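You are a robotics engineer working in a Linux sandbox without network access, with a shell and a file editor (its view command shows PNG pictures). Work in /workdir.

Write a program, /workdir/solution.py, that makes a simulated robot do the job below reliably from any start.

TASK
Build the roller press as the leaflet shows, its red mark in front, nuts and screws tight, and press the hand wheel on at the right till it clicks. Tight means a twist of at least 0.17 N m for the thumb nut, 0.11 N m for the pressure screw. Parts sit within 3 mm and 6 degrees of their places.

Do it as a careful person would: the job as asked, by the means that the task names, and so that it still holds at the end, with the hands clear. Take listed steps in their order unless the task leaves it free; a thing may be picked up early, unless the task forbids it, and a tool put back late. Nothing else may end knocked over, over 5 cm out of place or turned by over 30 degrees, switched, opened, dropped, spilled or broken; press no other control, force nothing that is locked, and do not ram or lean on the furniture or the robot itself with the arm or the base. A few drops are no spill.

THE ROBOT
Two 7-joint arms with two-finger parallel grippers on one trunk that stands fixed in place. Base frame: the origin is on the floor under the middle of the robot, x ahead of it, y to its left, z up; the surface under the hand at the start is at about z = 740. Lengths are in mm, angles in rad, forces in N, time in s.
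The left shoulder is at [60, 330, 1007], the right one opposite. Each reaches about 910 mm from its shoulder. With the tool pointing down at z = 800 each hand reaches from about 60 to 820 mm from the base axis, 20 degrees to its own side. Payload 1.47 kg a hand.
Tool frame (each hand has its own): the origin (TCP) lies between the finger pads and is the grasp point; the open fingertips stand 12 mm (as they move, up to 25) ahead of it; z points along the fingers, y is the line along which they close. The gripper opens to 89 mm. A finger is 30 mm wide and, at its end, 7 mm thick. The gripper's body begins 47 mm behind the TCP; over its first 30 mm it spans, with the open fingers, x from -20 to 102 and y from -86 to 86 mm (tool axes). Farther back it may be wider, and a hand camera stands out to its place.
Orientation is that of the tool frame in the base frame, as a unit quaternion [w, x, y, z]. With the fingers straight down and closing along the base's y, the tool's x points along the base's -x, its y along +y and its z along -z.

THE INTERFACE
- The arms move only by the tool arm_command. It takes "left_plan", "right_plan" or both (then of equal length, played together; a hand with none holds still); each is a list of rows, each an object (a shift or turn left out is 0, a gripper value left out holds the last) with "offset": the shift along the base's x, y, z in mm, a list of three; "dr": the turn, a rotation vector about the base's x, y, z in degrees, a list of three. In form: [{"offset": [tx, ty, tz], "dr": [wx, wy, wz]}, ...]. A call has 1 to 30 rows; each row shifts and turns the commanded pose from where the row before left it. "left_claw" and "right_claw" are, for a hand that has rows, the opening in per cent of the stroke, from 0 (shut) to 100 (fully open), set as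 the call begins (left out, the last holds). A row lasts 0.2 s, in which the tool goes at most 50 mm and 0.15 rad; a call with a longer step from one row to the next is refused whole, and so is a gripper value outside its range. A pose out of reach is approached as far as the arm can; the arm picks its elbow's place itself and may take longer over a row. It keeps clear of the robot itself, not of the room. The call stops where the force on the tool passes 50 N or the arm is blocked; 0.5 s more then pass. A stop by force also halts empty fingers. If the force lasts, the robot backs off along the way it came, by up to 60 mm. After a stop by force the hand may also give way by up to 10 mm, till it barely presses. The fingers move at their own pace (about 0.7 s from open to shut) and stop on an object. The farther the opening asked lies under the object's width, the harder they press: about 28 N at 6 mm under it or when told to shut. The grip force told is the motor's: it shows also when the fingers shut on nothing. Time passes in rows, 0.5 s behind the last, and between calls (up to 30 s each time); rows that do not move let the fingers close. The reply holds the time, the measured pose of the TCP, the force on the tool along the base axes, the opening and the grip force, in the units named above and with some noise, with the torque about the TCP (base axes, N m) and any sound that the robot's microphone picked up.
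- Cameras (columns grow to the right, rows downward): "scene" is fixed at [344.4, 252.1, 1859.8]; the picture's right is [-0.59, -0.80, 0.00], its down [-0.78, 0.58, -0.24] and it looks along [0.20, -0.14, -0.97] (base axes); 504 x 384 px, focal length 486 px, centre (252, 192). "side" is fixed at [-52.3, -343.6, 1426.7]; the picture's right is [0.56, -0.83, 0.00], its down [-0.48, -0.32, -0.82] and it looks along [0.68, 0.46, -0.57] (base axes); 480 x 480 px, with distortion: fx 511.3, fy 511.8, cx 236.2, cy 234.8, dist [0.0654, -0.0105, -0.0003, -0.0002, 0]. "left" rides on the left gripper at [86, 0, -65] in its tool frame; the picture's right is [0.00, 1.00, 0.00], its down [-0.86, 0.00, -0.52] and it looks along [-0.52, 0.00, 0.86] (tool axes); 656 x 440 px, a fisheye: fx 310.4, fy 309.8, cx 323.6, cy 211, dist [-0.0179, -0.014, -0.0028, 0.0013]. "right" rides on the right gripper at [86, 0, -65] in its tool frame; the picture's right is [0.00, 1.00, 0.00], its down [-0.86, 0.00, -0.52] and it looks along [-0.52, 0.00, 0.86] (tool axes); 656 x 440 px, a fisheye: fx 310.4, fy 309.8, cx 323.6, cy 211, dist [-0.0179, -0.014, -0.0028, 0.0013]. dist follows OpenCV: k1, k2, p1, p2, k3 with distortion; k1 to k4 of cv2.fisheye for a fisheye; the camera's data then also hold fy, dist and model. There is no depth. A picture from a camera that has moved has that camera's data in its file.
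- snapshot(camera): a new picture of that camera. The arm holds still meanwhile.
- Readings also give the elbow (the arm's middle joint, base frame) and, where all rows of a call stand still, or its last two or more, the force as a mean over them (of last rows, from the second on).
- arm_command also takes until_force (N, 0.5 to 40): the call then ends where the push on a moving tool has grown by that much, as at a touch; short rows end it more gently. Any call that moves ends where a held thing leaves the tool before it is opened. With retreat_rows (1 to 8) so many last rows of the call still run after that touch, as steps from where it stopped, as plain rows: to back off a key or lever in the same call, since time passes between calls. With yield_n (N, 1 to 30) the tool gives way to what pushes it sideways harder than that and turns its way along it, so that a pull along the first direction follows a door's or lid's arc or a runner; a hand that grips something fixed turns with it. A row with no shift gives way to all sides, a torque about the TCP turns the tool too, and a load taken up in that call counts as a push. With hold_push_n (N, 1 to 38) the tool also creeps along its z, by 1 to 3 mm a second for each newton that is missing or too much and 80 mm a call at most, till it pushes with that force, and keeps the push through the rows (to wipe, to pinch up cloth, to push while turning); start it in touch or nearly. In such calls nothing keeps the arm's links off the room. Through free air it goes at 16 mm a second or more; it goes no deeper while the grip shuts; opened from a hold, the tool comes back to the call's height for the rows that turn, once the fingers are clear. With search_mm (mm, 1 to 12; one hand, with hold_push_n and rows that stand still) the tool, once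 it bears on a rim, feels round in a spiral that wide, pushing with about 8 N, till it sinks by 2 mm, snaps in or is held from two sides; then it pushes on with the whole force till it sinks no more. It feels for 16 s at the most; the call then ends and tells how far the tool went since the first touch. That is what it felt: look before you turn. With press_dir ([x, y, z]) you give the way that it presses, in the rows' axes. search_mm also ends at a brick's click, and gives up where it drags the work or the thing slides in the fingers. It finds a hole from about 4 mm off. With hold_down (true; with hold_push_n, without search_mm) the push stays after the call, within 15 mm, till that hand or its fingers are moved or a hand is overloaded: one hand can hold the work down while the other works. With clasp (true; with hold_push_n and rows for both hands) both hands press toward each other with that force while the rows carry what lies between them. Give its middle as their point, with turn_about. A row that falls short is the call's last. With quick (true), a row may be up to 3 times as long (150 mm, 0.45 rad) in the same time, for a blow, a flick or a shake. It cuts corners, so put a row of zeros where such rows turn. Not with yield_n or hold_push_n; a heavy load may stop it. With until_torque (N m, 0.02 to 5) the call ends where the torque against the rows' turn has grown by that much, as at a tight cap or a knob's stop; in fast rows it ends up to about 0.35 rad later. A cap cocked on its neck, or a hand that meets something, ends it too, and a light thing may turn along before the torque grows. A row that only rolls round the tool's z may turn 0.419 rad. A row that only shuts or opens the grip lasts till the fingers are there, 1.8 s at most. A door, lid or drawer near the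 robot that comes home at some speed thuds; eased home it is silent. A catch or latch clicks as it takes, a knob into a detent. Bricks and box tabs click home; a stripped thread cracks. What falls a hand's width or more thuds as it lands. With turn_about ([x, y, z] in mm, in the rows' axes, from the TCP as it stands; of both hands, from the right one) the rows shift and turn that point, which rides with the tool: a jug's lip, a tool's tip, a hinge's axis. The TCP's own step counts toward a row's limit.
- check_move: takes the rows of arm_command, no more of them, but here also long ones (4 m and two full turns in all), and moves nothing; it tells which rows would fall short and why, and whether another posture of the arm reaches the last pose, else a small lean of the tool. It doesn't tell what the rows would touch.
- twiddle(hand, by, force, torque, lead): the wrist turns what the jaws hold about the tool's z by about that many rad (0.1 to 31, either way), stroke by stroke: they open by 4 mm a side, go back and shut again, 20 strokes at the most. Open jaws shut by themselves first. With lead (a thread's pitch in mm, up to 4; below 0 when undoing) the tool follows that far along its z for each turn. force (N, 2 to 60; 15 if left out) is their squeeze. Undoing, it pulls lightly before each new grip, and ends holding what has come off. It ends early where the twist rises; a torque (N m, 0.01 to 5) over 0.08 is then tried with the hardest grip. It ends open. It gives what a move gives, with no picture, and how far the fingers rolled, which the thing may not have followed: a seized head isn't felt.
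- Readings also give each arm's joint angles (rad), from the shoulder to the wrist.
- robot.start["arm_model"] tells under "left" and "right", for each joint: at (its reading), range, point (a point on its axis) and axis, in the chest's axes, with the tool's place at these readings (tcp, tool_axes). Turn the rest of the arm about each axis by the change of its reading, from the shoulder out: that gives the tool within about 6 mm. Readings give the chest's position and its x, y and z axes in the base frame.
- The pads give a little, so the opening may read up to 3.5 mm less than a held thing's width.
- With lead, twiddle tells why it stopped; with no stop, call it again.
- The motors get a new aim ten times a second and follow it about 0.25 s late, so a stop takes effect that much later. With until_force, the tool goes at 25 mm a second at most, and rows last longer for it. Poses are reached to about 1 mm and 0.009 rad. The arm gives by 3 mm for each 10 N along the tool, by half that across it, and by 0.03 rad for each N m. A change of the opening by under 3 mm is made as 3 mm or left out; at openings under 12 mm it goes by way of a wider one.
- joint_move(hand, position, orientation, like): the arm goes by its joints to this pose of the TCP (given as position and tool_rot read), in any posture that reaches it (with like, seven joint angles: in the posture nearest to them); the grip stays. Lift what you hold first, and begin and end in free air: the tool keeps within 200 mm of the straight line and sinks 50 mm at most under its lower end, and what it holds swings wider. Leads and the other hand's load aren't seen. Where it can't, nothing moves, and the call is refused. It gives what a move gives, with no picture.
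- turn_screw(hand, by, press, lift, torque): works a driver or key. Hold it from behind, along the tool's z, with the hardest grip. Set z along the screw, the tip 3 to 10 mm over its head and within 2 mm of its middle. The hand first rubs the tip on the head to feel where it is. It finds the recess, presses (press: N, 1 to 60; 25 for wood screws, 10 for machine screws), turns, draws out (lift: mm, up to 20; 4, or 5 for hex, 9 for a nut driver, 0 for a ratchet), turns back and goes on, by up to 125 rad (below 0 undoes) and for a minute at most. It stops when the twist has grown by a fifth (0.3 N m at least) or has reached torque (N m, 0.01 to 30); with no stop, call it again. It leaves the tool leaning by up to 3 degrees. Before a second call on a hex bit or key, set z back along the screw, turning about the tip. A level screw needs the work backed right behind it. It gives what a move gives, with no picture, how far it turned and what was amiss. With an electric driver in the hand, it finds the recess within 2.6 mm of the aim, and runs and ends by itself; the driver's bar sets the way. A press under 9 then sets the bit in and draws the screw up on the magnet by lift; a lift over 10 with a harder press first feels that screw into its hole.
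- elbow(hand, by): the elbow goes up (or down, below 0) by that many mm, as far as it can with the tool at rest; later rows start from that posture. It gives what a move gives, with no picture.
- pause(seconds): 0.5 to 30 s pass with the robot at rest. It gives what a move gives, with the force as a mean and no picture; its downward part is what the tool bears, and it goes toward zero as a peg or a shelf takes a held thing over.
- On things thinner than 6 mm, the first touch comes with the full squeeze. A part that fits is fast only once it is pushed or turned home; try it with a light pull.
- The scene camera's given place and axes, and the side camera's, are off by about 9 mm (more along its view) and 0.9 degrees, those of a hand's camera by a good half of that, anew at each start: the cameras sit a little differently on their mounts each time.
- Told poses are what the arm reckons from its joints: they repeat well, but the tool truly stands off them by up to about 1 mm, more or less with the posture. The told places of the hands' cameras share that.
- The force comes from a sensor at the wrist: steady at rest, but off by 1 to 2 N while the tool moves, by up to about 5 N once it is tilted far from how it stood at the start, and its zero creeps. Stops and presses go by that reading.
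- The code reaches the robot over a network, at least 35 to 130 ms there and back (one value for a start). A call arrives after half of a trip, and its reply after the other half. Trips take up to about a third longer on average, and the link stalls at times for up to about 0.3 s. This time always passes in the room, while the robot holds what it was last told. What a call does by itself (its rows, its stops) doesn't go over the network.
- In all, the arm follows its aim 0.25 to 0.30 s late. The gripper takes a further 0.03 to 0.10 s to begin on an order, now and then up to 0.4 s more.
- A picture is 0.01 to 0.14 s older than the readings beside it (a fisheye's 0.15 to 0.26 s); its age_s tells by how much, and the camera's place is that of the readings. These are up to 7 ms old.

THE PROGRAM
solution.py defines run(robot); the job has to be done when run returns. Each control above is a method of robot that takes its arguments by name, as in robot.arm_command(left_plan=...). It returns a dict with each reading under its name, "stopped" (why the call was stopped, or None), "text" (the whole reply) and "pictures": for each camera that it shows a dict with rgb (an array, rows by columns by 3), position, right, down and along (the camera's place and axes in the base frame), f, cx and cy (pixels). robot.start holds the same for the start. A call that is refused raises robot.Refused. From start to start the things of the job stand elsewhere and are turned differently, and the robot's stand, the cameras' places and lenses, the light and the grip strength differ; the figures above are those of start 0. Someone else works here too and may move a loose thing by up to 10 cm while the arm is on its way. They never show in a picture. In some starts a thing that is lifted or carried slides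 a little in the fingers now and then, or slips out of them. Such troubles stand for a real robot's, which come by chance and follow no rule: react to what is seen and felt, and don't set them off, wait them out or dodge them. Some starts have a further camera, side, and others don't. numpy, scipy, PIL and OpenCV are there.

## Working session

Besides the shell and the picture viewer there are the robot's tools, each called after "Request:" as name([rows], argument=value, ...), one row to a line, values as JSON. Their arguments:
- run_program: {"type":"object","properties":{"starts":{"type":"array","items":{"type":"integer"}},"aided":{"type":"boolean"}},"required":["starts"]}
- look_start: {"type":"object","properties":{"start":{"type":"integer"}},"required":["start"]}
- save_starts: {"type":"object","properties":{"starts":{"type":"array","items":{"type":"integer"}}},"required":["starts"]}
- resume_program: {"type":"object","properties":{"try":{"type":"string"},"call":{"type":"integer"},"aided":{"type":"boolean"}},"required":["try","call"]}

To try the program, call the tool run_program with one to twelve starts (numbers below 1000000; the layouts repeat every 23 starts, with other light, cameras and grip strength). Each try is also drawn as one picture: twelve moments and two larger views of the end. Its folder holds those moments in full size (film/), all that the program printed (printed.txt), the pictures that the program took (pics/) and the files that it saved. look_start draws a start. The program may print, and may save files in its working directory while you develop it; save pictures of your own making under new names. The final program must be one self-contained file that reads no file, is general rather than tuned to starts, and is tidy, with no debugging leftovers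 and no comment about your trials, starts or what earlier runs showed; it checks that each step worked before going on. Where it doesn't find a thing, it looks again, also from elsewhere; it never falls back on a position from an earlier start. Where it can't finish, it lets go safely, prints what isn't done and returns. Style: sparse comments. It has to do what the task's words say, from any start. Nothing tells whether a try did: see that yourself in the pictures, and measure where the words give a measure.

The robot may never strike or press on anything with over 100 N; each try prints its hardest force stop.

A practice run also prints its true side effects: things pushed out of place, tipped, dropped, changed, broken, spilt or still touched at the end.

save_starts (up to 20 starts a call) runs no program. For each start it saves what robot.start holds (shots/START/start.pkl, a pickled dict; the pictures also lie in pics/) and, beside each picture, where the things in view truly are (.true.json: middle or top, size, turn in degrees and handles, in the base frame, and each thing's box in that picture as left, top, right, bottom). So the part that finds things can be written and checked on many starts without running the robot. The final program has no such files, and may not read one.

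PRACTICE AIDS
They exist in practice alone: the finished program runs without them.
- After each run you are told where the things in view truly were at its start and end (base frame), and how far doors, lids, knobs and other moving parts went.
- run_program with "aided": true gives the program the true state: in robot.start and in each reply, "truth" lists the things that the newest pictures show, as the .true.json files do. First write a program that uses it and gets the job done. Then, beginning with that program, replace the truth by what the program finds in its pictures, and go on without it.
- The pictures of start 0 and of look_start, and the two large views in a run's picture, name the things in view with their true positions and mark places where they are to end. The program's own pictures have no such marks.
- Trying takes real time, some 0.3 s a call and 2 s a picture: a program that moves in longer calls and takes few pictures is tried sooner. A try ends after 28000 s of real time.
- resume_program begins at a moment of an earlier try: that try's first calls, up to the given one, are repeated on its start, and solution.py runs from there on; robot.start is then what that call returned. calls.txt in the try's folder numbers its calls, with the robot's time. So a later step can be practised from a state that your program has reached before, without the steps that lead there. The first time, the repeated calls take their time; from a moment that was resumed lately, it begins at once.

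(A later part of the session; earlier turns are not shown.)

```bash
cd /workdir && sed -n 1,700p solution.py
```

```text
"""Builds the roller press: finds each part by fitting its model to the hand cameras' pictures, then sets it in by feel."""
import contextlib
import dataclasses
import functools
import itertools

import cv2
import numpy as np
from scipy import ndimage
from scipy.spatial.transform import Rotation

# ---------------------------------------------------------------- frames

X, Y, Z = np.eye(3)


def unit(v):
    v = np.asarray(v, float)
    return v / (np.sqrt((v * v).sum(-1, keepdims=True)) + 1e-12)


def shift(x=0.0, y=0.0, z=0.0):
    T = np.eye(4)
    T[:3, 3] = x, y, z
    return T


def turn(axis, degrees):
    T = np.eye(4)
    T[:3, :3] = Rotation.from_rotvec(unit(axis) * np.radians(degrees)).as_matrix()
    return T


def pose(position, R):
    T = np.eye(4)
    T[:3, :3], T[:3, 3] = R[:3, :3], position
    return T


def inv(T):
    return np.linalg.inv(T)


def apply(T, P):
    return np.asarray(P, float) @ T[:3, :3].T + T[:3, 3]


def moved(T, by):
    return shift(*by) @ T


def rotvec(A, B):
    """The turn from B to A about the base axes, in rad."""
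    return Rotation.from_matrix(A[:3, :3] @ B[:3, :3].T).as_rotvec()


def stepped(T, step):
    return pose(T[:3, 3] + step[:3], Rotation.from_rotvec(step[3:]).as_matrix() @ T[:3, :3])


def angle(a, b):
    return float(np.degrees(np.arccos(np.clip(unit(a) @ unit(b), -1, 1))))


def yaw_of(T):
    return float(np.degrees(np.arctan2(T[1, 0], T[0, 0])))


def wrap(degrees, period=360):
    return (degrees + period / 2) % period - period / 2


def dist(a, b):
    return float(np.linalg.norm(np.asarray(a) - np.asarray(b)))


def flat(x, y, z, yaw):
    return shift(x, y, z) @ turn(Z, yaw)


# ---------------------------------------------------------------- shapes

def line_points(a, b, step):
    n = max(1, int(round(dist(a, b) / step)))
    return a + np.outer((np.arange(n) + 0.5) / n, b - a), np.tile(unit(b - a), (n, 1))


def ring_points(centre, axis, radius, step):
    a = np.linspace(0, 2 * np.pi, max(12, int(2 * np.pi * radius / step)), endpoint=False)
    e1, e2 = np.eye(3)[(axis + 1) % 3], np.eye(3)[(axis + 2) % 3]
    return (np.asarray(centre, float) + radius * (np.outer(np.cos(a), e1) + np.outer(np.sin(a), e2)),
            np.outer(-np.sin(a), e1) + np.outer(np.cos(a), e2))


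class Prism:
    """A convex outline, given in the two other axes in their order, drawn out along one axis."""

    def __init__(self, outline, axis, lo, hi):
        others = [i for i in range(3) if i != axis]
        self.ends = np.zeros((2, len(outline), 3))
        self.ends[:, :, others] = outline
        self.ends[0, :, axis], self.ends[1, :, axis] = min(lo, hi), max(lo, hi)
        A, e = self.ends[0], np.eye(3)[axis]
        n = unit(np.cross(np.roll(A, -1, 0) - A, e))
        n *= np.sign(np.sum(n * (A - A.mean(0)), 1))[:, None]
        self.n = np.vstack([n, e, -e])
        self.d = np.r_[np.sum(n * A, 1), max(lo, hi), -min(lo, hi)]

    def edges(self, step):
        A, B = self.ends
        pairs = [*zip(A, np.roll(A, -1, 0)), *zip(B, np.roll(B, -1, 0)), *zip(A, B)]
        return [line_points(a, b, step) for a, b in pairs]


def box(x, y, z):
    return Prism([(x[0], y[0]), (x[1], y[0]), (x[1], y[1]), (x[0], y[1])], 2, *z)


class Cylinder(Prism):
    def __init__(self, radius, axis, lo, hi, at=(0, 0)):
        a = np.arange(16) * np.pi / 8
        super().__init__(np.c_[np.cos(a), np.sin(a)] * radius + at, axis, lo, hi)
        self.radius, self.axis, self.centres = radius, axis, self.ends.mean(1)

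    def edges(self, step):
        return [ring_points(c, self.axis, self.radius, step) for c in self.centres]

    def limbs(self, eye, step):
        P, tangent = line_points(*self.centres, step)
        w = eye - P[0]
        w[self.axis] = 0
        c = self.radius / max(np.linalg.norm(w), 1e-6)
        if c > 0.5:
            return []
        side = np.cross(tangent[0], unit(w)) * np.sqrt(1 - c * c)
        return [(P + self.radius * (c * unit(w) + s * side), tangent) for s in (-1, 1)]


class Shape:
    """A union of convex solids with its edges; marks are further edges drawn on its faces."""

    def __init__(self, solids, marks=(), step=2.0):
        self.solids, self.step = solids, step
        self.n, self.d = np.vstack([s.n for s in solids]), np.concatenate([s.d for s in solids])
        self.first = np.cumsum([0] + [len(s.d) for s in solids[:-1]])
        corners = np.vstack([s.ends.reshape(-1, 3) for s in solids])
        self.lo, self.hi = corners.min(0), corners.max(0)
        self.centre, self.radius = (self.lo + self.hi) / 2, dist(self.lo, self.hi) / 2
        self.corners, self.core = corners, np.vstack([(s.ends.reshape(-1, 3) + s.ends.mean((0, 1))) / 2 for s in solids])
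        skins = [np.vstack([*s.ends, *[e[0] for e in Prism.edges(s, 8) if len(e[0]) > 1]]) for s in solids]
        self.skin, self.cuts = np.vstack(skins), np.cumsum([len(s) for s in skins[:-1]], dtype=int)
        P, tangent = map(np.vstack, zip(*[e for s in solids for e in s.edges(step)]))
        e1 = unit(np.cross(tangent, [0.53, 0.31, 0.79]))
        e2 = np.cross(tangent, e1)
        filled = np.mean([self.depth(P + 0.6 * (np.cos(a) * e1 + np.sin(a) * e2)) < 0
                          for a in np.arange(48) * np.pi / 24 + 0.01], 0)
        keep = (abs(filled - 0.5) > 0.04) & (filled < 0.9)
        self.points = np.vstack([P[keep], *[m[0] for m in marks]])
        self.tangents = np.vstack([tangent[keep], *[m[1] for m in marks]])

    def depth(self, P):
        """About the distance of points from the surface, below 0 inside."""
        return np.maximum.reduceat(P @ self.n.T - self.d, self.first, 1).min(1)

    def entry(self, eye, rays):
        """Where along eye + t * ray the shape is first met; inf if it is not."""
        den = rays @ self.n.T
        den[abs(den) < 1e-9] = 1e-9
        t = (self.d - self.n @ eye) / den
        enter = np.maximum.reduceat(np.where(den < 0, t, -np.inf), self.first, 1)
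        leave = np.minimum.reduceat(np.where(den > 0, t, np.inf), self.first, 1)
        return np.where((enter < leave) & (leave > 0), enter, np.inf).min(1)

    def hides(self, eye, P):
        rays, ahead = P - eye, self.centre - eye
        length = np.sqrt(np.einsum("ij,ij->i", rays, rays))
        hidden = ahead @ ahead - (rays @ ahead / length) ** 2 < self.radius ** 2
        if hidden.any():
            hidden[hidden] = self.entry(eye, rays[hidden] / length[hidden, None]) < length[hidden] - 0.8
        return hidden

    def outline(self, eye):
        """Edge points and their directions as seen from eye."""
        limbs = [e for s in self.solids if isinstance(s, Cylinder) for e in s.limbs(eye, self.step)]
        P, tangent = map(np.vstack, zip((self.points, self.tangents), *limbs))
        seen = ~self.hides(eye, P)
        return P[seen], tangent[seen]


def rectangle(x, y, z, step=2.0):
    c = np.array([(x[0], y[0], z), (x[1], y[0], z), (x[1], y[1], z), (x[0], y[1], z)], float)
    return [line_points(a, b, step) for a, b in zip(c, np.roll(c, -1, 0))]


# ---------------------------------------------------------------- the parts (mm; in the press x is back, y left, z up)

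TABLE, BOARD = 740.0, 746.0
SAME, HALF_TURN = np.eye(4), turn(Z, 180)
STUDS = [(29 * a, 63 * b) for b in (1, -1) for a in (1, -1)]
FEET = [(77 * a, 67 * b, 0) for b in (1, -1) for a in (1, -1)]


def mirrored(outlines, half):
    return [Prism(np.array(o) * [side, 1], 1, -half, half) for o in outlines for side in (-1, 1)]


def holes(places, z, radius):
    return [ring_points((x, 0, z), 2, radius, 1) for x in places]


class Kind:
    """A sort of part. colours: rows of middles and spreads of View.tint; rests: the ways it can lie, with their heights
    over the board; twins: the turns that leave it the same, as does any turn about round_axis;
    pinches: the point, closing direction and width of each way to take it, the usual one first."""

    def __init__(self, name, count, shape, colours, rests, twins, pinches, round_axis=None):
        self.name, self.count, self.shape, self.colours = name, count, shape, np.array(colours)
        self.twins, self.pinches, self.round_axis, self.sure = twins, pinches, round_axis, 0.5
        self.rests = [shift(z=lift - apply(R, shape.corners)[:, 2].min()) @ R for R, lift in rests]

    def period(self, rest):
        """After how many degrees of yaw the resting part looks the same."""
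        P = apply(rest, self.shape.corners)
        middle = shift(*apply(rest, self.shape.centre))
        same = [a for a in (22.5, 180) if self.shape.depth(apply(inv(rest) @ middle @ turn(Z, a) @ inv(middle), P)).max() < 0.3]
        return {22.5: 1, 180: 180}[same[0]] if same else 360


class Part:
    def __init__(self, kind, T):
        self.kind, self.shape, self.pose = kind, kind.shape, T
        self.seat, self.quality, self.level = None, 0.0, True

    @property
    def centre(self):
        return apply(self.pose, self.shape.centre)

    @property
    def loose(self):
        return self.seat is None and self.kind not in (BASE, STAND)


def over(z):
    """The half turn about x that swaps the heights 0 and z."""
    return shift(z=z) @ turn(X, 180)


GREY, WHITE = [-0.13, 0.28, -0.05, 0.06, 0.1, 0.5], [-0.13, 0.25, 0.22, 0.055, 0.09, 0.22]
SLATE, BLACK = [-0.13, 0.31, -0.85, 0.06, 0.09, 0.35], [-0.08, 0.28, -1.3, 0.09, 0.16, 0.55]
GREEN, RED = [-0.4, 0.02, -1, 0.17, 0.14, 0.6], [0.65, 0.17, -0.9, 0.22, 0.18, 0.6]
BRASS, BROWN = [0.1, -0.75, -0.45, 0.16, 0.33, 0.65], [0.27, -0.03, -0.65, 0.1, 0.13, 0.4]
CREAM = [-0.11, 0.19, 0.15, 0.05, 0.07, 0.25]
ON_SIDE = turn(X, 90)

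BASE = Kind("base", 1, Shape([box((-95, 95), (-85, 85), (0, 14))] + [Cylinder(2.9, 2, 14, 126, at) for at in STUDS],
                             rectangle((-91, -78.8), (-25, 25), 14), 3),
            [SLATE], [(SAME, 0)], [SAME], [])
CHEEK = Kind("cheek", 2, Shape([box((-84, 84), (-9, 9), (0, 10))] + mirrored([
    [(14, 0), (42, 0), (42, 92), (16, 92), (14, 88)], [(14, 0), (84, 0), (84, 32), (14, 32)],
    [(14, 0), (66.4, 0), (66.4, 38), (64.5, 42), (14, 42)], [(84, 0), (73.6, 0), (73.6, 38), (75.5, 42), (84, 42)]], 9),
    holes((-29, 29), 92, 3.3) + holes((-29, 29), 0, 3.3)),
    [GREEN], [(SAME, 0), (ON_SIDE, 0)], [SAME, HALF_TURN], [((0, 0, 80), X, 84), ((28, 0, 62), X, 28), ((56, 0, 21), Z, 42)])
BEARING = Kind("bearing", 4, Shape([box((-13.6, 13.6), (-13.5, 13.5), (0, 12))] + mirrored([
    [(5.35, 0), (13.6, 0), (13.6, 24), (8.4, 24), (5.35, 20)]], 13.5) + [
    box((13.6 * a, 18 * a), (9.55 * b, 13.5 * b), (0, 24)) for a in (-1, 1) for b in (-1, 1)], step=1.3),
    [BRASS], [(SAME, 0), (over(24), 0), (ON_SIDE, 0), (turn(Y, 90), 0)], [SAME, HALF_TURN],
    [((0, 0, 12), Y, 27), ((0, 0, 12), X, 36), ((0, 0, 12), Z, 24)])
RUNNER = Kind("runner", 2, Shape([Cylinder(8, 1, -52.5, 52.5), Cylinder(3, 1, -72, 72)]),
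              [WHITE], [(SAME, 0)], [SAME, HALF_TURN], [((0, 0, 0), X, 16), ((0, 69, 0), X, 6)], 1)
ROLLER = Kind("bed roller", 1, Shape([Cylinder(16, 1, -47, 47), Cylinder(5, 1, -77, 77)]),
              [GREY], [(SAME, 0)], [SAME, HALF_TURN], [((0, 0, 0), X, 32)], 1)
DRIVE = Kind("drive roller", 1, Shape([Cylinder(16, 1, -47, 47), Cylinder(5, 1, -104, 77), Cylinder(9, 1, -85, -82)]),
             [BLACK], [(SAME, 0)], [SAME], [((0, 0, 0), X, 32)], 1)
BED = Kind("sliding bed", 1, Shape([box((-92, 92), (-52.5, 52.5), (0, 6)), box((-66, 66), (-45, 45), (0, 6.6))] + [
    box((80 * a, 92 * a), (-25, 25), (0, 22)) for a in (-1, 1)], step=3),
    [BROWN, CREAM], [(SAME, 6), (SAME, 0)], [SAME, HALF_TURN], [((86, 0, 15), X, 12)])
BRIDGE = Kind("bridge", 2, Shape([box((-42, 42), (-9, 9), (0, 10))], holes((-29, 0, 29), 10, 3.3) + holes((-29, 0, 29), 0, 3.3)),
              [RED], [(SAME, 6), (SAME, 0), (ON_SIDE, 0)], [SAME, HALF_TURN, over(10), over(10) @ HALF_TURN],
              [((0, 0, 5), Y, 18), ((0, 0, 5), X, 84), ((0, 0, 5), Z, 10), ((34, 0, 5), Y, 18)])
NUT = Kind("thumb nut", 4, Shape([Cylinder(10.8, 2, 3, 14), Cylinder(7, 2, 0, 3)], holes([0], 14, 3) + holes([0], 0, 3), 1.3),
           [GREY], [(SAME, 0), (ON_SIDE, 0), (over(14), 0)], [SAME], [((0, 0, 8.5), Y, 21.6), ((0, 0, 7), Z, 14)], 2)
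SCREW = Kind("pressure screw", 2, Shape([Cylinder(13.6, 2, 40, 53), Cylinder(2.9, 2, 0, 40)], step=1.5),
             [BLACK], [(SAME, 0), (turn(X, 75), 0), (over(53), 0)], [SAME], [((0, 0, 46.5), Y, 27), ((0, 0, 22), Y, 5.8)], 2)
WHEEL = Kind("hand wheel", 1, Shape([Cylinder(38, 1, -7, 7), Cylinder(11, 1, -11, 11)], [
    ring_points((0, side * y, 0), 1, r, 1.5) for side in (-1, 1) for y, r in ((7, 27), (11, 5.1))]),
    [GREEN], [(SAME, 0), (ON_SIDE, 0)], [SAME, HALF_TURN], [((0, 0, 0), X, 76), ((0, 0, 26), Y, 14)], 1)
STAND = Kind("screw stand", 2, Shape([Cylinder(9, 2, 0, 10)], holes([0], 10, 3.2), 1.3), [[0, 0, 0, 1, 1, 1]], [(SAME, 0)], [SAME], [], 2)
KINDS = [BASE, CHEEK, BED, DRIVE, ROLLER, RUNNER, BRIDGE, WHEEL, BEARING, SCREW, NUT]

IN_A_STAND = (BED, BRIDGE, SCREW)


@dataclasses.dataclass(eq=False)
class Step:
    """A part's seat in the press. It meets its guides entry mm before the seat and may slide down the last drop mm
    by itself; the last fasten mm are screwed or pressed. The tool may lean by up to lean degrees."""
    kind: Kind
    seat: np.ndarray
    entry: float
    drop: float = 0.0
    fasten: float = 0.0
    way: tuple = (0, 0, -1)
    lean: float = 50.0

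    @property
    def unfastened(self):
        return moved(self.seat, -self.fasten * np.array(self.way))


SIDES, SHAFT = (63, -63), 79.6
FRAME = [*[Step(CHEEK, shift(0, y, 14), 112) for y in SIDES[::-1]],
         *[Step(BEARING, shift(0, y, 24), 82, drop=22) for y in SIDES],
         *[Step(RUNNER, shift(x, 0, 49), 13) for x in (70, -70)],
         Step(ROLLER, shift(0, 0, 41), 12),
         Step(BED, shift(0, 0, 57), 49),
         Step(DRIVE, shift(0, 0, SHAFT), 31),
         *[Step(BEARING, shift(0, y, 72.6) @ over(24), 33.4, drop=14) for y in SIDES],
         *[Step(BRIDGE, shift(0, y, 106), 20) for y in SIDES]]
NUTS = [Step(NUT, shift(x, y, 116), 10, fasten=6, lean=20) for x, y in STUDS]
SCREWS = [Step(SCREW, shift(0, y, 96.6), 19.4, fasten=6.9) for y in SIDES]
HAND_WHEEL = Step(WHEEL, shift(0, -96, SHAFT), 19, fasten=1.5, way=(0, 1, 0))
STEPS = [*FRAME, *NUTS, *SCREWS, HAND_WHEEL]


# ---------------------------------------------------------------- pictures and model fitting

MOUNT = pose([86.4, 0, -64.9], np.array([[0, 1, 0], unit([-0.856, 0, -0.517]), unit([-0.517, 0, 0.856])]).T)
LEVEL, LOOSE = (6, 6, 0.1, 0.05, 0.05, 8), (6, 6, 4, 6, 6, 8)


class View:
    """One picture of a hand's camera."""

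    def __init__(self, picture, arm, gripper):
        self.data, self.rgb, self.arm, self.gripper = picture, picture["rgb"], arm, gripper
        u, _, vt = np.linalg.svd(np.array([picture["right"], picture["down"], picture["along"]]).T)
        self.tool = self.told = pose(picture["position"], u @ vt) @ inv(MOUNT)
        self.smooth = cv2.GaussianBlur(self.rgb.astype(np.float32), (0, 0), 0.7)
        self.colours, self.edges = {}, {}
< truncated lines 340-414 >
...      lengthwise = np.linalg.norm(right - left, axis=2)[:, 1:-1] / 2
        strength = across / (np.linalg.norm(profile[:, 1:-1], axis=2) * 0.02 + 1.6)
        a, b, c = across[:, :-2], across[:, 1:-1], across[:, 2:]
        weight = np.clip(strength[:, 1:-1] - 0.7, 0, None)
        weight = weight / (weight + 1.5) * ((b >= a) & (b > c) & (b > 1.6 * lengthwise[:, 1:-1]))
        offset = s[2:-2] + 0.25 * np.clip((a - c) / np.minimum(a - 2 * b + c, -1e-6), -1, 1)
        best = np.argmax(weight * np.exp(-0.5 * (offset / (0.6 * reach)) ** 2), 1)
        rows = np.arange(len(uv))
        return offset[rows, best], weight[rows, best]

    def tint(self):
        """Logarithms of red and of blue over green, and of green."""
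        r, g, b = np.log(self.smooth + 4).transpose(2, 0, 1)
        return np.dstack([r - g, b - g, g])

    def silhouette(self, shape, T):
        mask = np.zeros(self.rgb.shape[:2], np.uint8)
        for hull in np.split((16 * self.project(apply(T, shape.skin))).astype(np.int32), shape.cuts):
            cv2.fillConvexPoly(mask, cv2.convexHull(hull), 1, shift=4)
        return mask

    def fingers(self):
        return self.silhouette(self.gripper, self.tool)

    def covered(self, parts):
        mask = np.zeros_like(self.fingers)
        for part in parts:
            if self.inside(self.project(part.centre), -part.shape.radius):
                mask |= self.silhouette(part.shape, part.pose)
        return cv2.dilate(mask, np.ones((5, 5))) > 0

    def coloured(self, kind):
        """How well each pixel has one of the kind's colours, told against that of the board, and not the table's."""
        if kind not in self.colours:
            def near(middle, spread):
                off = (self.tint - np.float32(middle)) / np.float32(spread)
                return np.exp(-np.einsum("ijk,ijk->ij", off, off) ** 2 / 16)
            best = np.max([near(self.arm.wood + c[:3], c[3:]) for c in kind.colours], 0)
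            self.colours = {kind: best * (1 - near(self.arm.table, [0.03, 0.05, 0.35]))}
        return self.colours[kind]

    def strange(self, parts):
        """How far each pixel lacks the colours of the known parts that are seen there."""
        lack = np.ones(self.rgb.shape[:2], np.float32)
        for kind in {p.kind for p in parts}:
            lack *= 1 - self.coloured(kind) * self.covered([p for p in parts if p.kind is kind])
        return lack

    def ridges(self, blur):
        """Edges as vectors at twice their direction's angle."""
        if blur not in self.edges:
            gx, gy = (cv2.Sobel(self.smooth, cv2.CV_32F, *order) / 8 for order in ((1, 0), (0, 1)))
            field = np.dstack([np.sum(gx * gx - gy * gy, 2), np.sum(2 * gx * gy, 2)])
            floor = (np.linalg.norm(self.smooth, axis=2) * 0.02 + 1.6) ** 2
            field /= (np.linalg.norm(field, axis=2) + 4 * floor)[..., None]
            self.edges = {blur: cv2.GaussianBlur(field, (0, 0), blur) * min(1 + 0.5 * blur, 2.5)}
        return self.edges[blur]

    def best_shift(self, part, reach):
        """How well, by colour and edges, the part's image fits when shifted by up to reach pixels, and that shift."""
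        _, uv, normal = self.outline(part.shape, part.pose)
        body = self.silhouette(part.shape, part.pose)
        if len(uv) < 10 or not body.any():
            return 0.0, np.zeros(2)
        x, y, w, h = cv2.boundingRect(body)
        blur = int(np.clip(max(w, h) / 35, 1, 4))
        pad = 3 + blur
        body = np.pad(body[y:y + h, x:x + w], pad)
        band = cv2.dilate(body, np.ones((2 * pad + 1,) * 2, np.uint8)) - body
        kernel = np.zeros((*body.shape, 3), np.float32)
        kernel[..., 0] = 0.6 * body / body.sum() - 0.3 * band / band.sum()
        u, v = np.clip(np.round(uv).astype(int) - [x - pad, y - pad], 0, np.array(body.shape[::-1]) - 1).T
        np.add.at(kernel[..., 1:], (v, u), np.c_[normal[:, 0] ** 2 - normal[:, 1] ** 2, 2 * normal.prod(1)] / len(uv))
        move = np.float32([[1, 0, pad + reach - x], [0, 1, pad + reach - y]])
        size = (body.shape[1] + 2 * reach, body.shape[0] + 2 * reach)
        window = np.dstack([cv2.warpAffine(a, move, size, flags=cv2.INTER_NEAREST) for a in (self.coloured(part.kind), self.ridges(blur))])
        window, kernel = (cv2.resize(a, None, fx=1 / blur, fy=1 / blur, interpolation=cv2.INTER_AREA) for a in (window, kernel))
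        _, score, _, at = cv2.minMaxLoc(cv2.matchTemplate(window, kernel, cv2.TM_CCORR))
        return score * blur ** 2, np.array(at, float) * blur - reach


class Match:
    """The edge points of a part paired with the edges found near them in one view, in the frame T that it moves with."""

    def __init__(self, view, part, others, T):
        self.view, self.part = view, part
        local, _, self.normal = view.outline(part.shape, part.pose, [o for o in others if o is not part])
        self.local = apply(inv(T) @ part.pose, local)

    def seek(self, T, reach):
        uv = self.view.project(apply(T, self.local))
        self.offset, self.weight = self.view.edges_near(uv, self.normal, reach)
        self.target = uv + self.offset[:, None] * self.normal
        return self

    def rows(self, T, scale):
        """Weighted misses in pixels, and their rates for a step of the frame and for one of the camera."""
        camera = self.view.camera
        P = apply(T, self.local)
        Q = apply(inv(camera), P)
        uv = self.view.pixels(Q)
        miss = np.sum((self.target - uv) * self.normal, 1)
        g = np.stack([np.sum((self.view.pixels(Q + 0.01 * e) - uv) * self.normal, 1) for e in np.eye(3)], 1) * 100
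        w = 0.5 * np.sqrt(self.weight) * np.clip(1 - (miss / scale) ** 2, 0, None)
        g = g @ camera[:3, :3].T * w[:, None]
        return miss * w, np.c_[g, np.cross(P - T[:3, 3], g)], -np.c_[g, np.cross(P - camera[:3, 3], g)]

    def agreeing(self):
        return float(np.sum(np.minimum(1, 2.5 * self.weight) * np.exp(-0.5 * (self.offset / 0.9) ** 2)))


def matches_of(views, parts, others, T=None):
    found = [Match(v, p, others, p.pose if T is None else T) for v in views for p in parts if v.faces(p)]
    return [m for m in found if len(m.local) > 5]


def both(R):
    return np.kron(np.eye(2), R[:3, :3])


def prior_rows(T, expected, spread, axes=SAME):
    W = np.diag(1 / np.r_[spread[:3], np.radians(spread[3:])]) @ both(axes).T
    return W @ np.r_[expected[:3, 3] - T[:3, 3], rotvec(expected, T)], W


def agreement(views, parts, others=()):
    """The share of the parts' visible edges that the pictures show, and how many edge points are visible."""
    found = [m.seek(m.part.pose, 2) for m in matches_of(views, parts, [*parts, *others])]
    count = sum(len(m.local) for m in found)
    return sum(m.agreeing() for m in found) / max(count, 1), count


def fit(views, parts, spread, others=(), reaches=(6, 4, 3, 2, 2), axes=SAME, expected=None):
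    """Moves parts as one until their edges lie on those of the pictures, and gives their agreement.
    spread: how far (mm, degrees; about axes) the first part's middle may lie from where it is expected."""
    middle = shift(*parts[0].shape.centre)
    T = parts[0].pose @ middle
    expected, links = T if expected is None else expected @ middle, [inv(T) @ p.pose for p in parts]
    for i, reach in enumerate(reaches):
        if i % 2 == 0:
            found = matches_of(views, parts, [*parts, *others], T)
        for m in found:
            m.seek(T, reach)
        for scale in (2.0, 1.2, 0.9):
            rows = [m.rows(T, scale * reach) for m in found] + [prior_rows(T, expected, spread, axes)]
            r, J = np.concatenate([r[0] for r in rows]), np.vstack([r[1] for r in rows])
            T = stepped(T, np.linalg.solve(J.T @ J, J.T @ r))
        for p, link in zip(parts, links):
            p.pose = T @ link
    return agreement(views, parts, others)


def adjust(views, parts, reaches):
    """Fits the cameras' mounts and the places of resting parts to all views together. A reach of None pairs whole outlines."""
    arms = list({v.arm: None for v in views})
    blocks = {thing: np.arange(6 * i, 6 * i + 6) for i, thing in enumerate([*parts, *views, *arms])}
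    first = {p: p.pose for p in parts}
    for reach in reaches:
        found = [m.seek(m.part.pose, reach or 2) for m in matches_of(views, parts, parts)]
        if not reach:
            for m in found:
                score, by = m.view.best_shift(m.part, 32)
                m.target = m.view.project(apply(m.part.pose, m.local)) + by
                m.weight = np.full(len(m.local), max(score - 0.4, 0))
        for scale in (2.0, 1.2, 0.9) if reach else (60, 40, 20, 12, 8):
            H, g = np.zeros((6 * len(blocks),) * 2), np.zeros(6 * len(blocks))
            terms = [([p], *prior_rows(p.pose, first[p], (20, 20, 0.2, 0.2, 0.2, 10) if p.level else LOOSE)) for p in parts]
            terms += [([v], *prior_rows(v.tool, v.told, (0.4, 0.4, 0.4, 0.06, 0.06, 0.06))) for v in views]
            terms += [([a], *prior_rows(a.mount, MOUNT, (4, 4, 9, 0.5, 0.5, 0.5), MOUNT)) for a in arms]
            for m in found:
                v = m.view
                r, of_part, of_camera = m.rows(m.part.pose, scale * (reach or 1))
                of_tool = of_camera + np.c_[np.zeros((len(r), 3)), np.cross(v.eye - v.tool[:3, 3], of_camera[:, :3])]
                terms.append(([m.part, v, v.arm], r, np.c_[of_part, of_tool, of_camera @ both(v.tool)]))
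            for things, r, J in terms:
                at = np.concatenate([blocks[t] for t in things])
                H[np.ix_(at, at)] += J.T @ J
                g[at] += J.T @ r
            step = np.linalg.solve(H, g)
            for things, name in ((parts, "pose"), (views, "tool"), (arms, "mount")):
                for t in things:
                    setattr(t, name, stepped(getattr(t, name), step[blocks[t]]))


# ---------------------------------------------------------------- the arms

DOWN = np.diag([-1.0, 1.0, -1.0, 1.0])


def skew(a):
    return np.array([[0, -a[2], a[1]], [a[2], 0, -a[0]], [-a[1], a[0], 0]])


class Kinematics:
    """One arm's chain, to tell which tool poses it reaches with its elbow up."""

    def __init__(self, model, chest):
        self.at, self.limits = np.array(model["at"]), np.array(model["range"])
        self.points, self.axes = apply(chest, model["point"]), unit(model["axis"]) @ chest[:3, :3].T
        self.tool = chest @ pose(model["tcp"], Rotation.from_matrix(np.array(model["tool_axes"]).T).as_matrix())
        self.skews = [(skew(a), skew(a) @ skew(a)) for a in self.axes]
        self.shoulder = self.points[0]
        self.ahead = unit(self.forward(np.array([0, 0.3, 0, 1.8, 0, 1.2, 0]))[0][:2, 3] - self.shoulder[:2])

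    def forward(self, q):
        R, t = np.eye(3), np.zeros(3)
        points, axes = np.zeros((7, 3)), np.zeros((7, 3))
        for i, (a, (K, K2)) in enumerate(zip(q - self.at, self.skews)):
            points[i], axes[i] = R @ self.points[i] + t, R @ self.axes[i]
            R = R @ (np.eye(3) + np.sin(a) * K + (1 - np.cos(a)) * K2)
            t = points[i] - R @ self.points[i]
        T = pose(t, R) @ self.tool
        return T, np.r_[np.cross(axes, T[:3, 3] - points).T, 200 * axes.T], axes

    def solve(self, T):
        """Joint angles for a pose, or None. The last joint may come out beyond its range: see room()."""
        wrist = T[:3, 3] - 247 * T[:3, 2] - self.shoulder
        if np.linalg.norm(wrist) > 730:
            return None
        heading = np.arctan2(wrist[1], wrist[0]) - np.arctan2(self.ahead[1], self.ahead[0])
        q = np.array([heading * self.axes[0, 2], 0.3, 0, 1.8, 0, 1.2, 0])
        now, _, axes = self.forward(q)
        q[6] = rotvec(T, now) @ axes[6]
        for _ in range(25):
            now, J, _ = self.forward(q)
            miss = np.r_[T[:3, 3] - now[:3, 3], 200 * rotvec(T, now)]
            if np.linalg.norm(miss) < 0.5:
                q[6] = np.radians(wrap(np.degrees(q[6])))
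                return q if np.all((q[:6] > self.limits[:6, 0] + 0.1) & (q[:6] < self.limits[:6, 1] - 0.1)) else None
            J = np.delete(J, 2, 1)
            step = np.linalg.solve(J.T @ J + 20 * np.eye(6), J.T @ miss)
            q += np.insert(step * min(1, 0.5 / abs(step).max()), 2, 0)
        return None

    def room(self, q):
        """How far (rad) a posture is from the stretched elbow and from the ends of the last joint."""
        return -1.0 if q is None else min(q[3] - 0.62, self.limits[6, 1] - abs(q[6]))


def finger_reach(width):
    """How far the fingertips stand ahead of the TCP."""
    return float(np.interp(width, [0, 20, 30, 45, 60, 76, 89], [24.9, 24.9, 24.6, 23.3, 20.9, 16.7, 12]))


@functools.lru_cache(None)
def hand_shape(width, opened=None, grown=0):
    """The gripper in its tool frame, with the room that the fingers sweep up to a wider opening."""
    solids = [Prism([(-20, -47), (30, -47), (31, -80), (37, -160), (-37, -160), (-25, -80)], 1, -54, 54),
              Cylinder(42, 2, -300, -150), box((-60, -20), (-19, 19), (-124, -80)), box((30, 90), (-8, 8), (-130, -88))]
    if not grown:
        solids.append(box((76, 114), (-16, 16), (-102, -60)))
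    g = grown
    for w in {width, opened or width}:
        h, tip = w / 2, finger_reach(w)
        finger = [(h - g, tip + g), (h + 7 + g, tip + g), (h + 7 + g, tip - 12), (h - g, tip - 12)]
        root = [(h - g, tip - 10 + g), (h + 13 + g, tip - 10 + g), (h + 16 + g, tip - 42), (h - g, tip - 42)]
        link = [(h + 2 - g, tip - 38), (h + 18 + g, tip - 36), (60 + 0.6 * h + g, tip - 63), (52, -80), (12, -60)]
        for side in (-1, 1):
            solids += [Prism(np.array(o) * [side, 1], 0, -15.5 - g, 15.5 + g) for o in (finger, root, link)]
    return Shape(solids, step=8)


def swing_and_yaw(T):
    """An orientation as a lean (rotation vector) after a yaw (degrees) of the upright tool."""
    axis = np.cross(-Z, T[:3, 2])
    swing = unit(axis) * np.radians(angle(-Z, T[:3, 2]))
    return swing, yaw_of(Rotation.from_rotvec(-swing).as_matrix() @ (T @ DOWN)[:3, :3])


def between(A, B, step, yawing=None):
    """Poses on the straight way from A to B; yawing picks the way round."""
    (swing_a, yaw_a), (swing_b, yaw_b) = swing_and_yaw(A), swing_and_yaw(B)
    yaw = wrap(yaw_b - yaw_a) if yawing is None else yawing + wrap(yaw_b - yaw_a - yawing)
    turning = dist(swing_a, swing_b) + np.radians(abs(yaw))
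    n = int(max(dist(A[:3, 3], B[:3, 3]) / step, turning / np.clip(step / 200, 0.03, 0.13))) + 1
    return [stepped(pose(A[:3, 3] + s * (B - A)[:3, 3], turn(Z, yaw_a + s * yaw) @ DOWN),
                    np.r_[0, 0, 0, swing_a + s * (swing_b - swing_a)]) for s in np.arange(1, n + 1) / n]


class Trouble(Exception):
    """A step did not go as planned. lost: a part whose place is no longer known."""

    def __init__(self, what, lost=None):
        super().__init__(what)
        self.lost = lost
```

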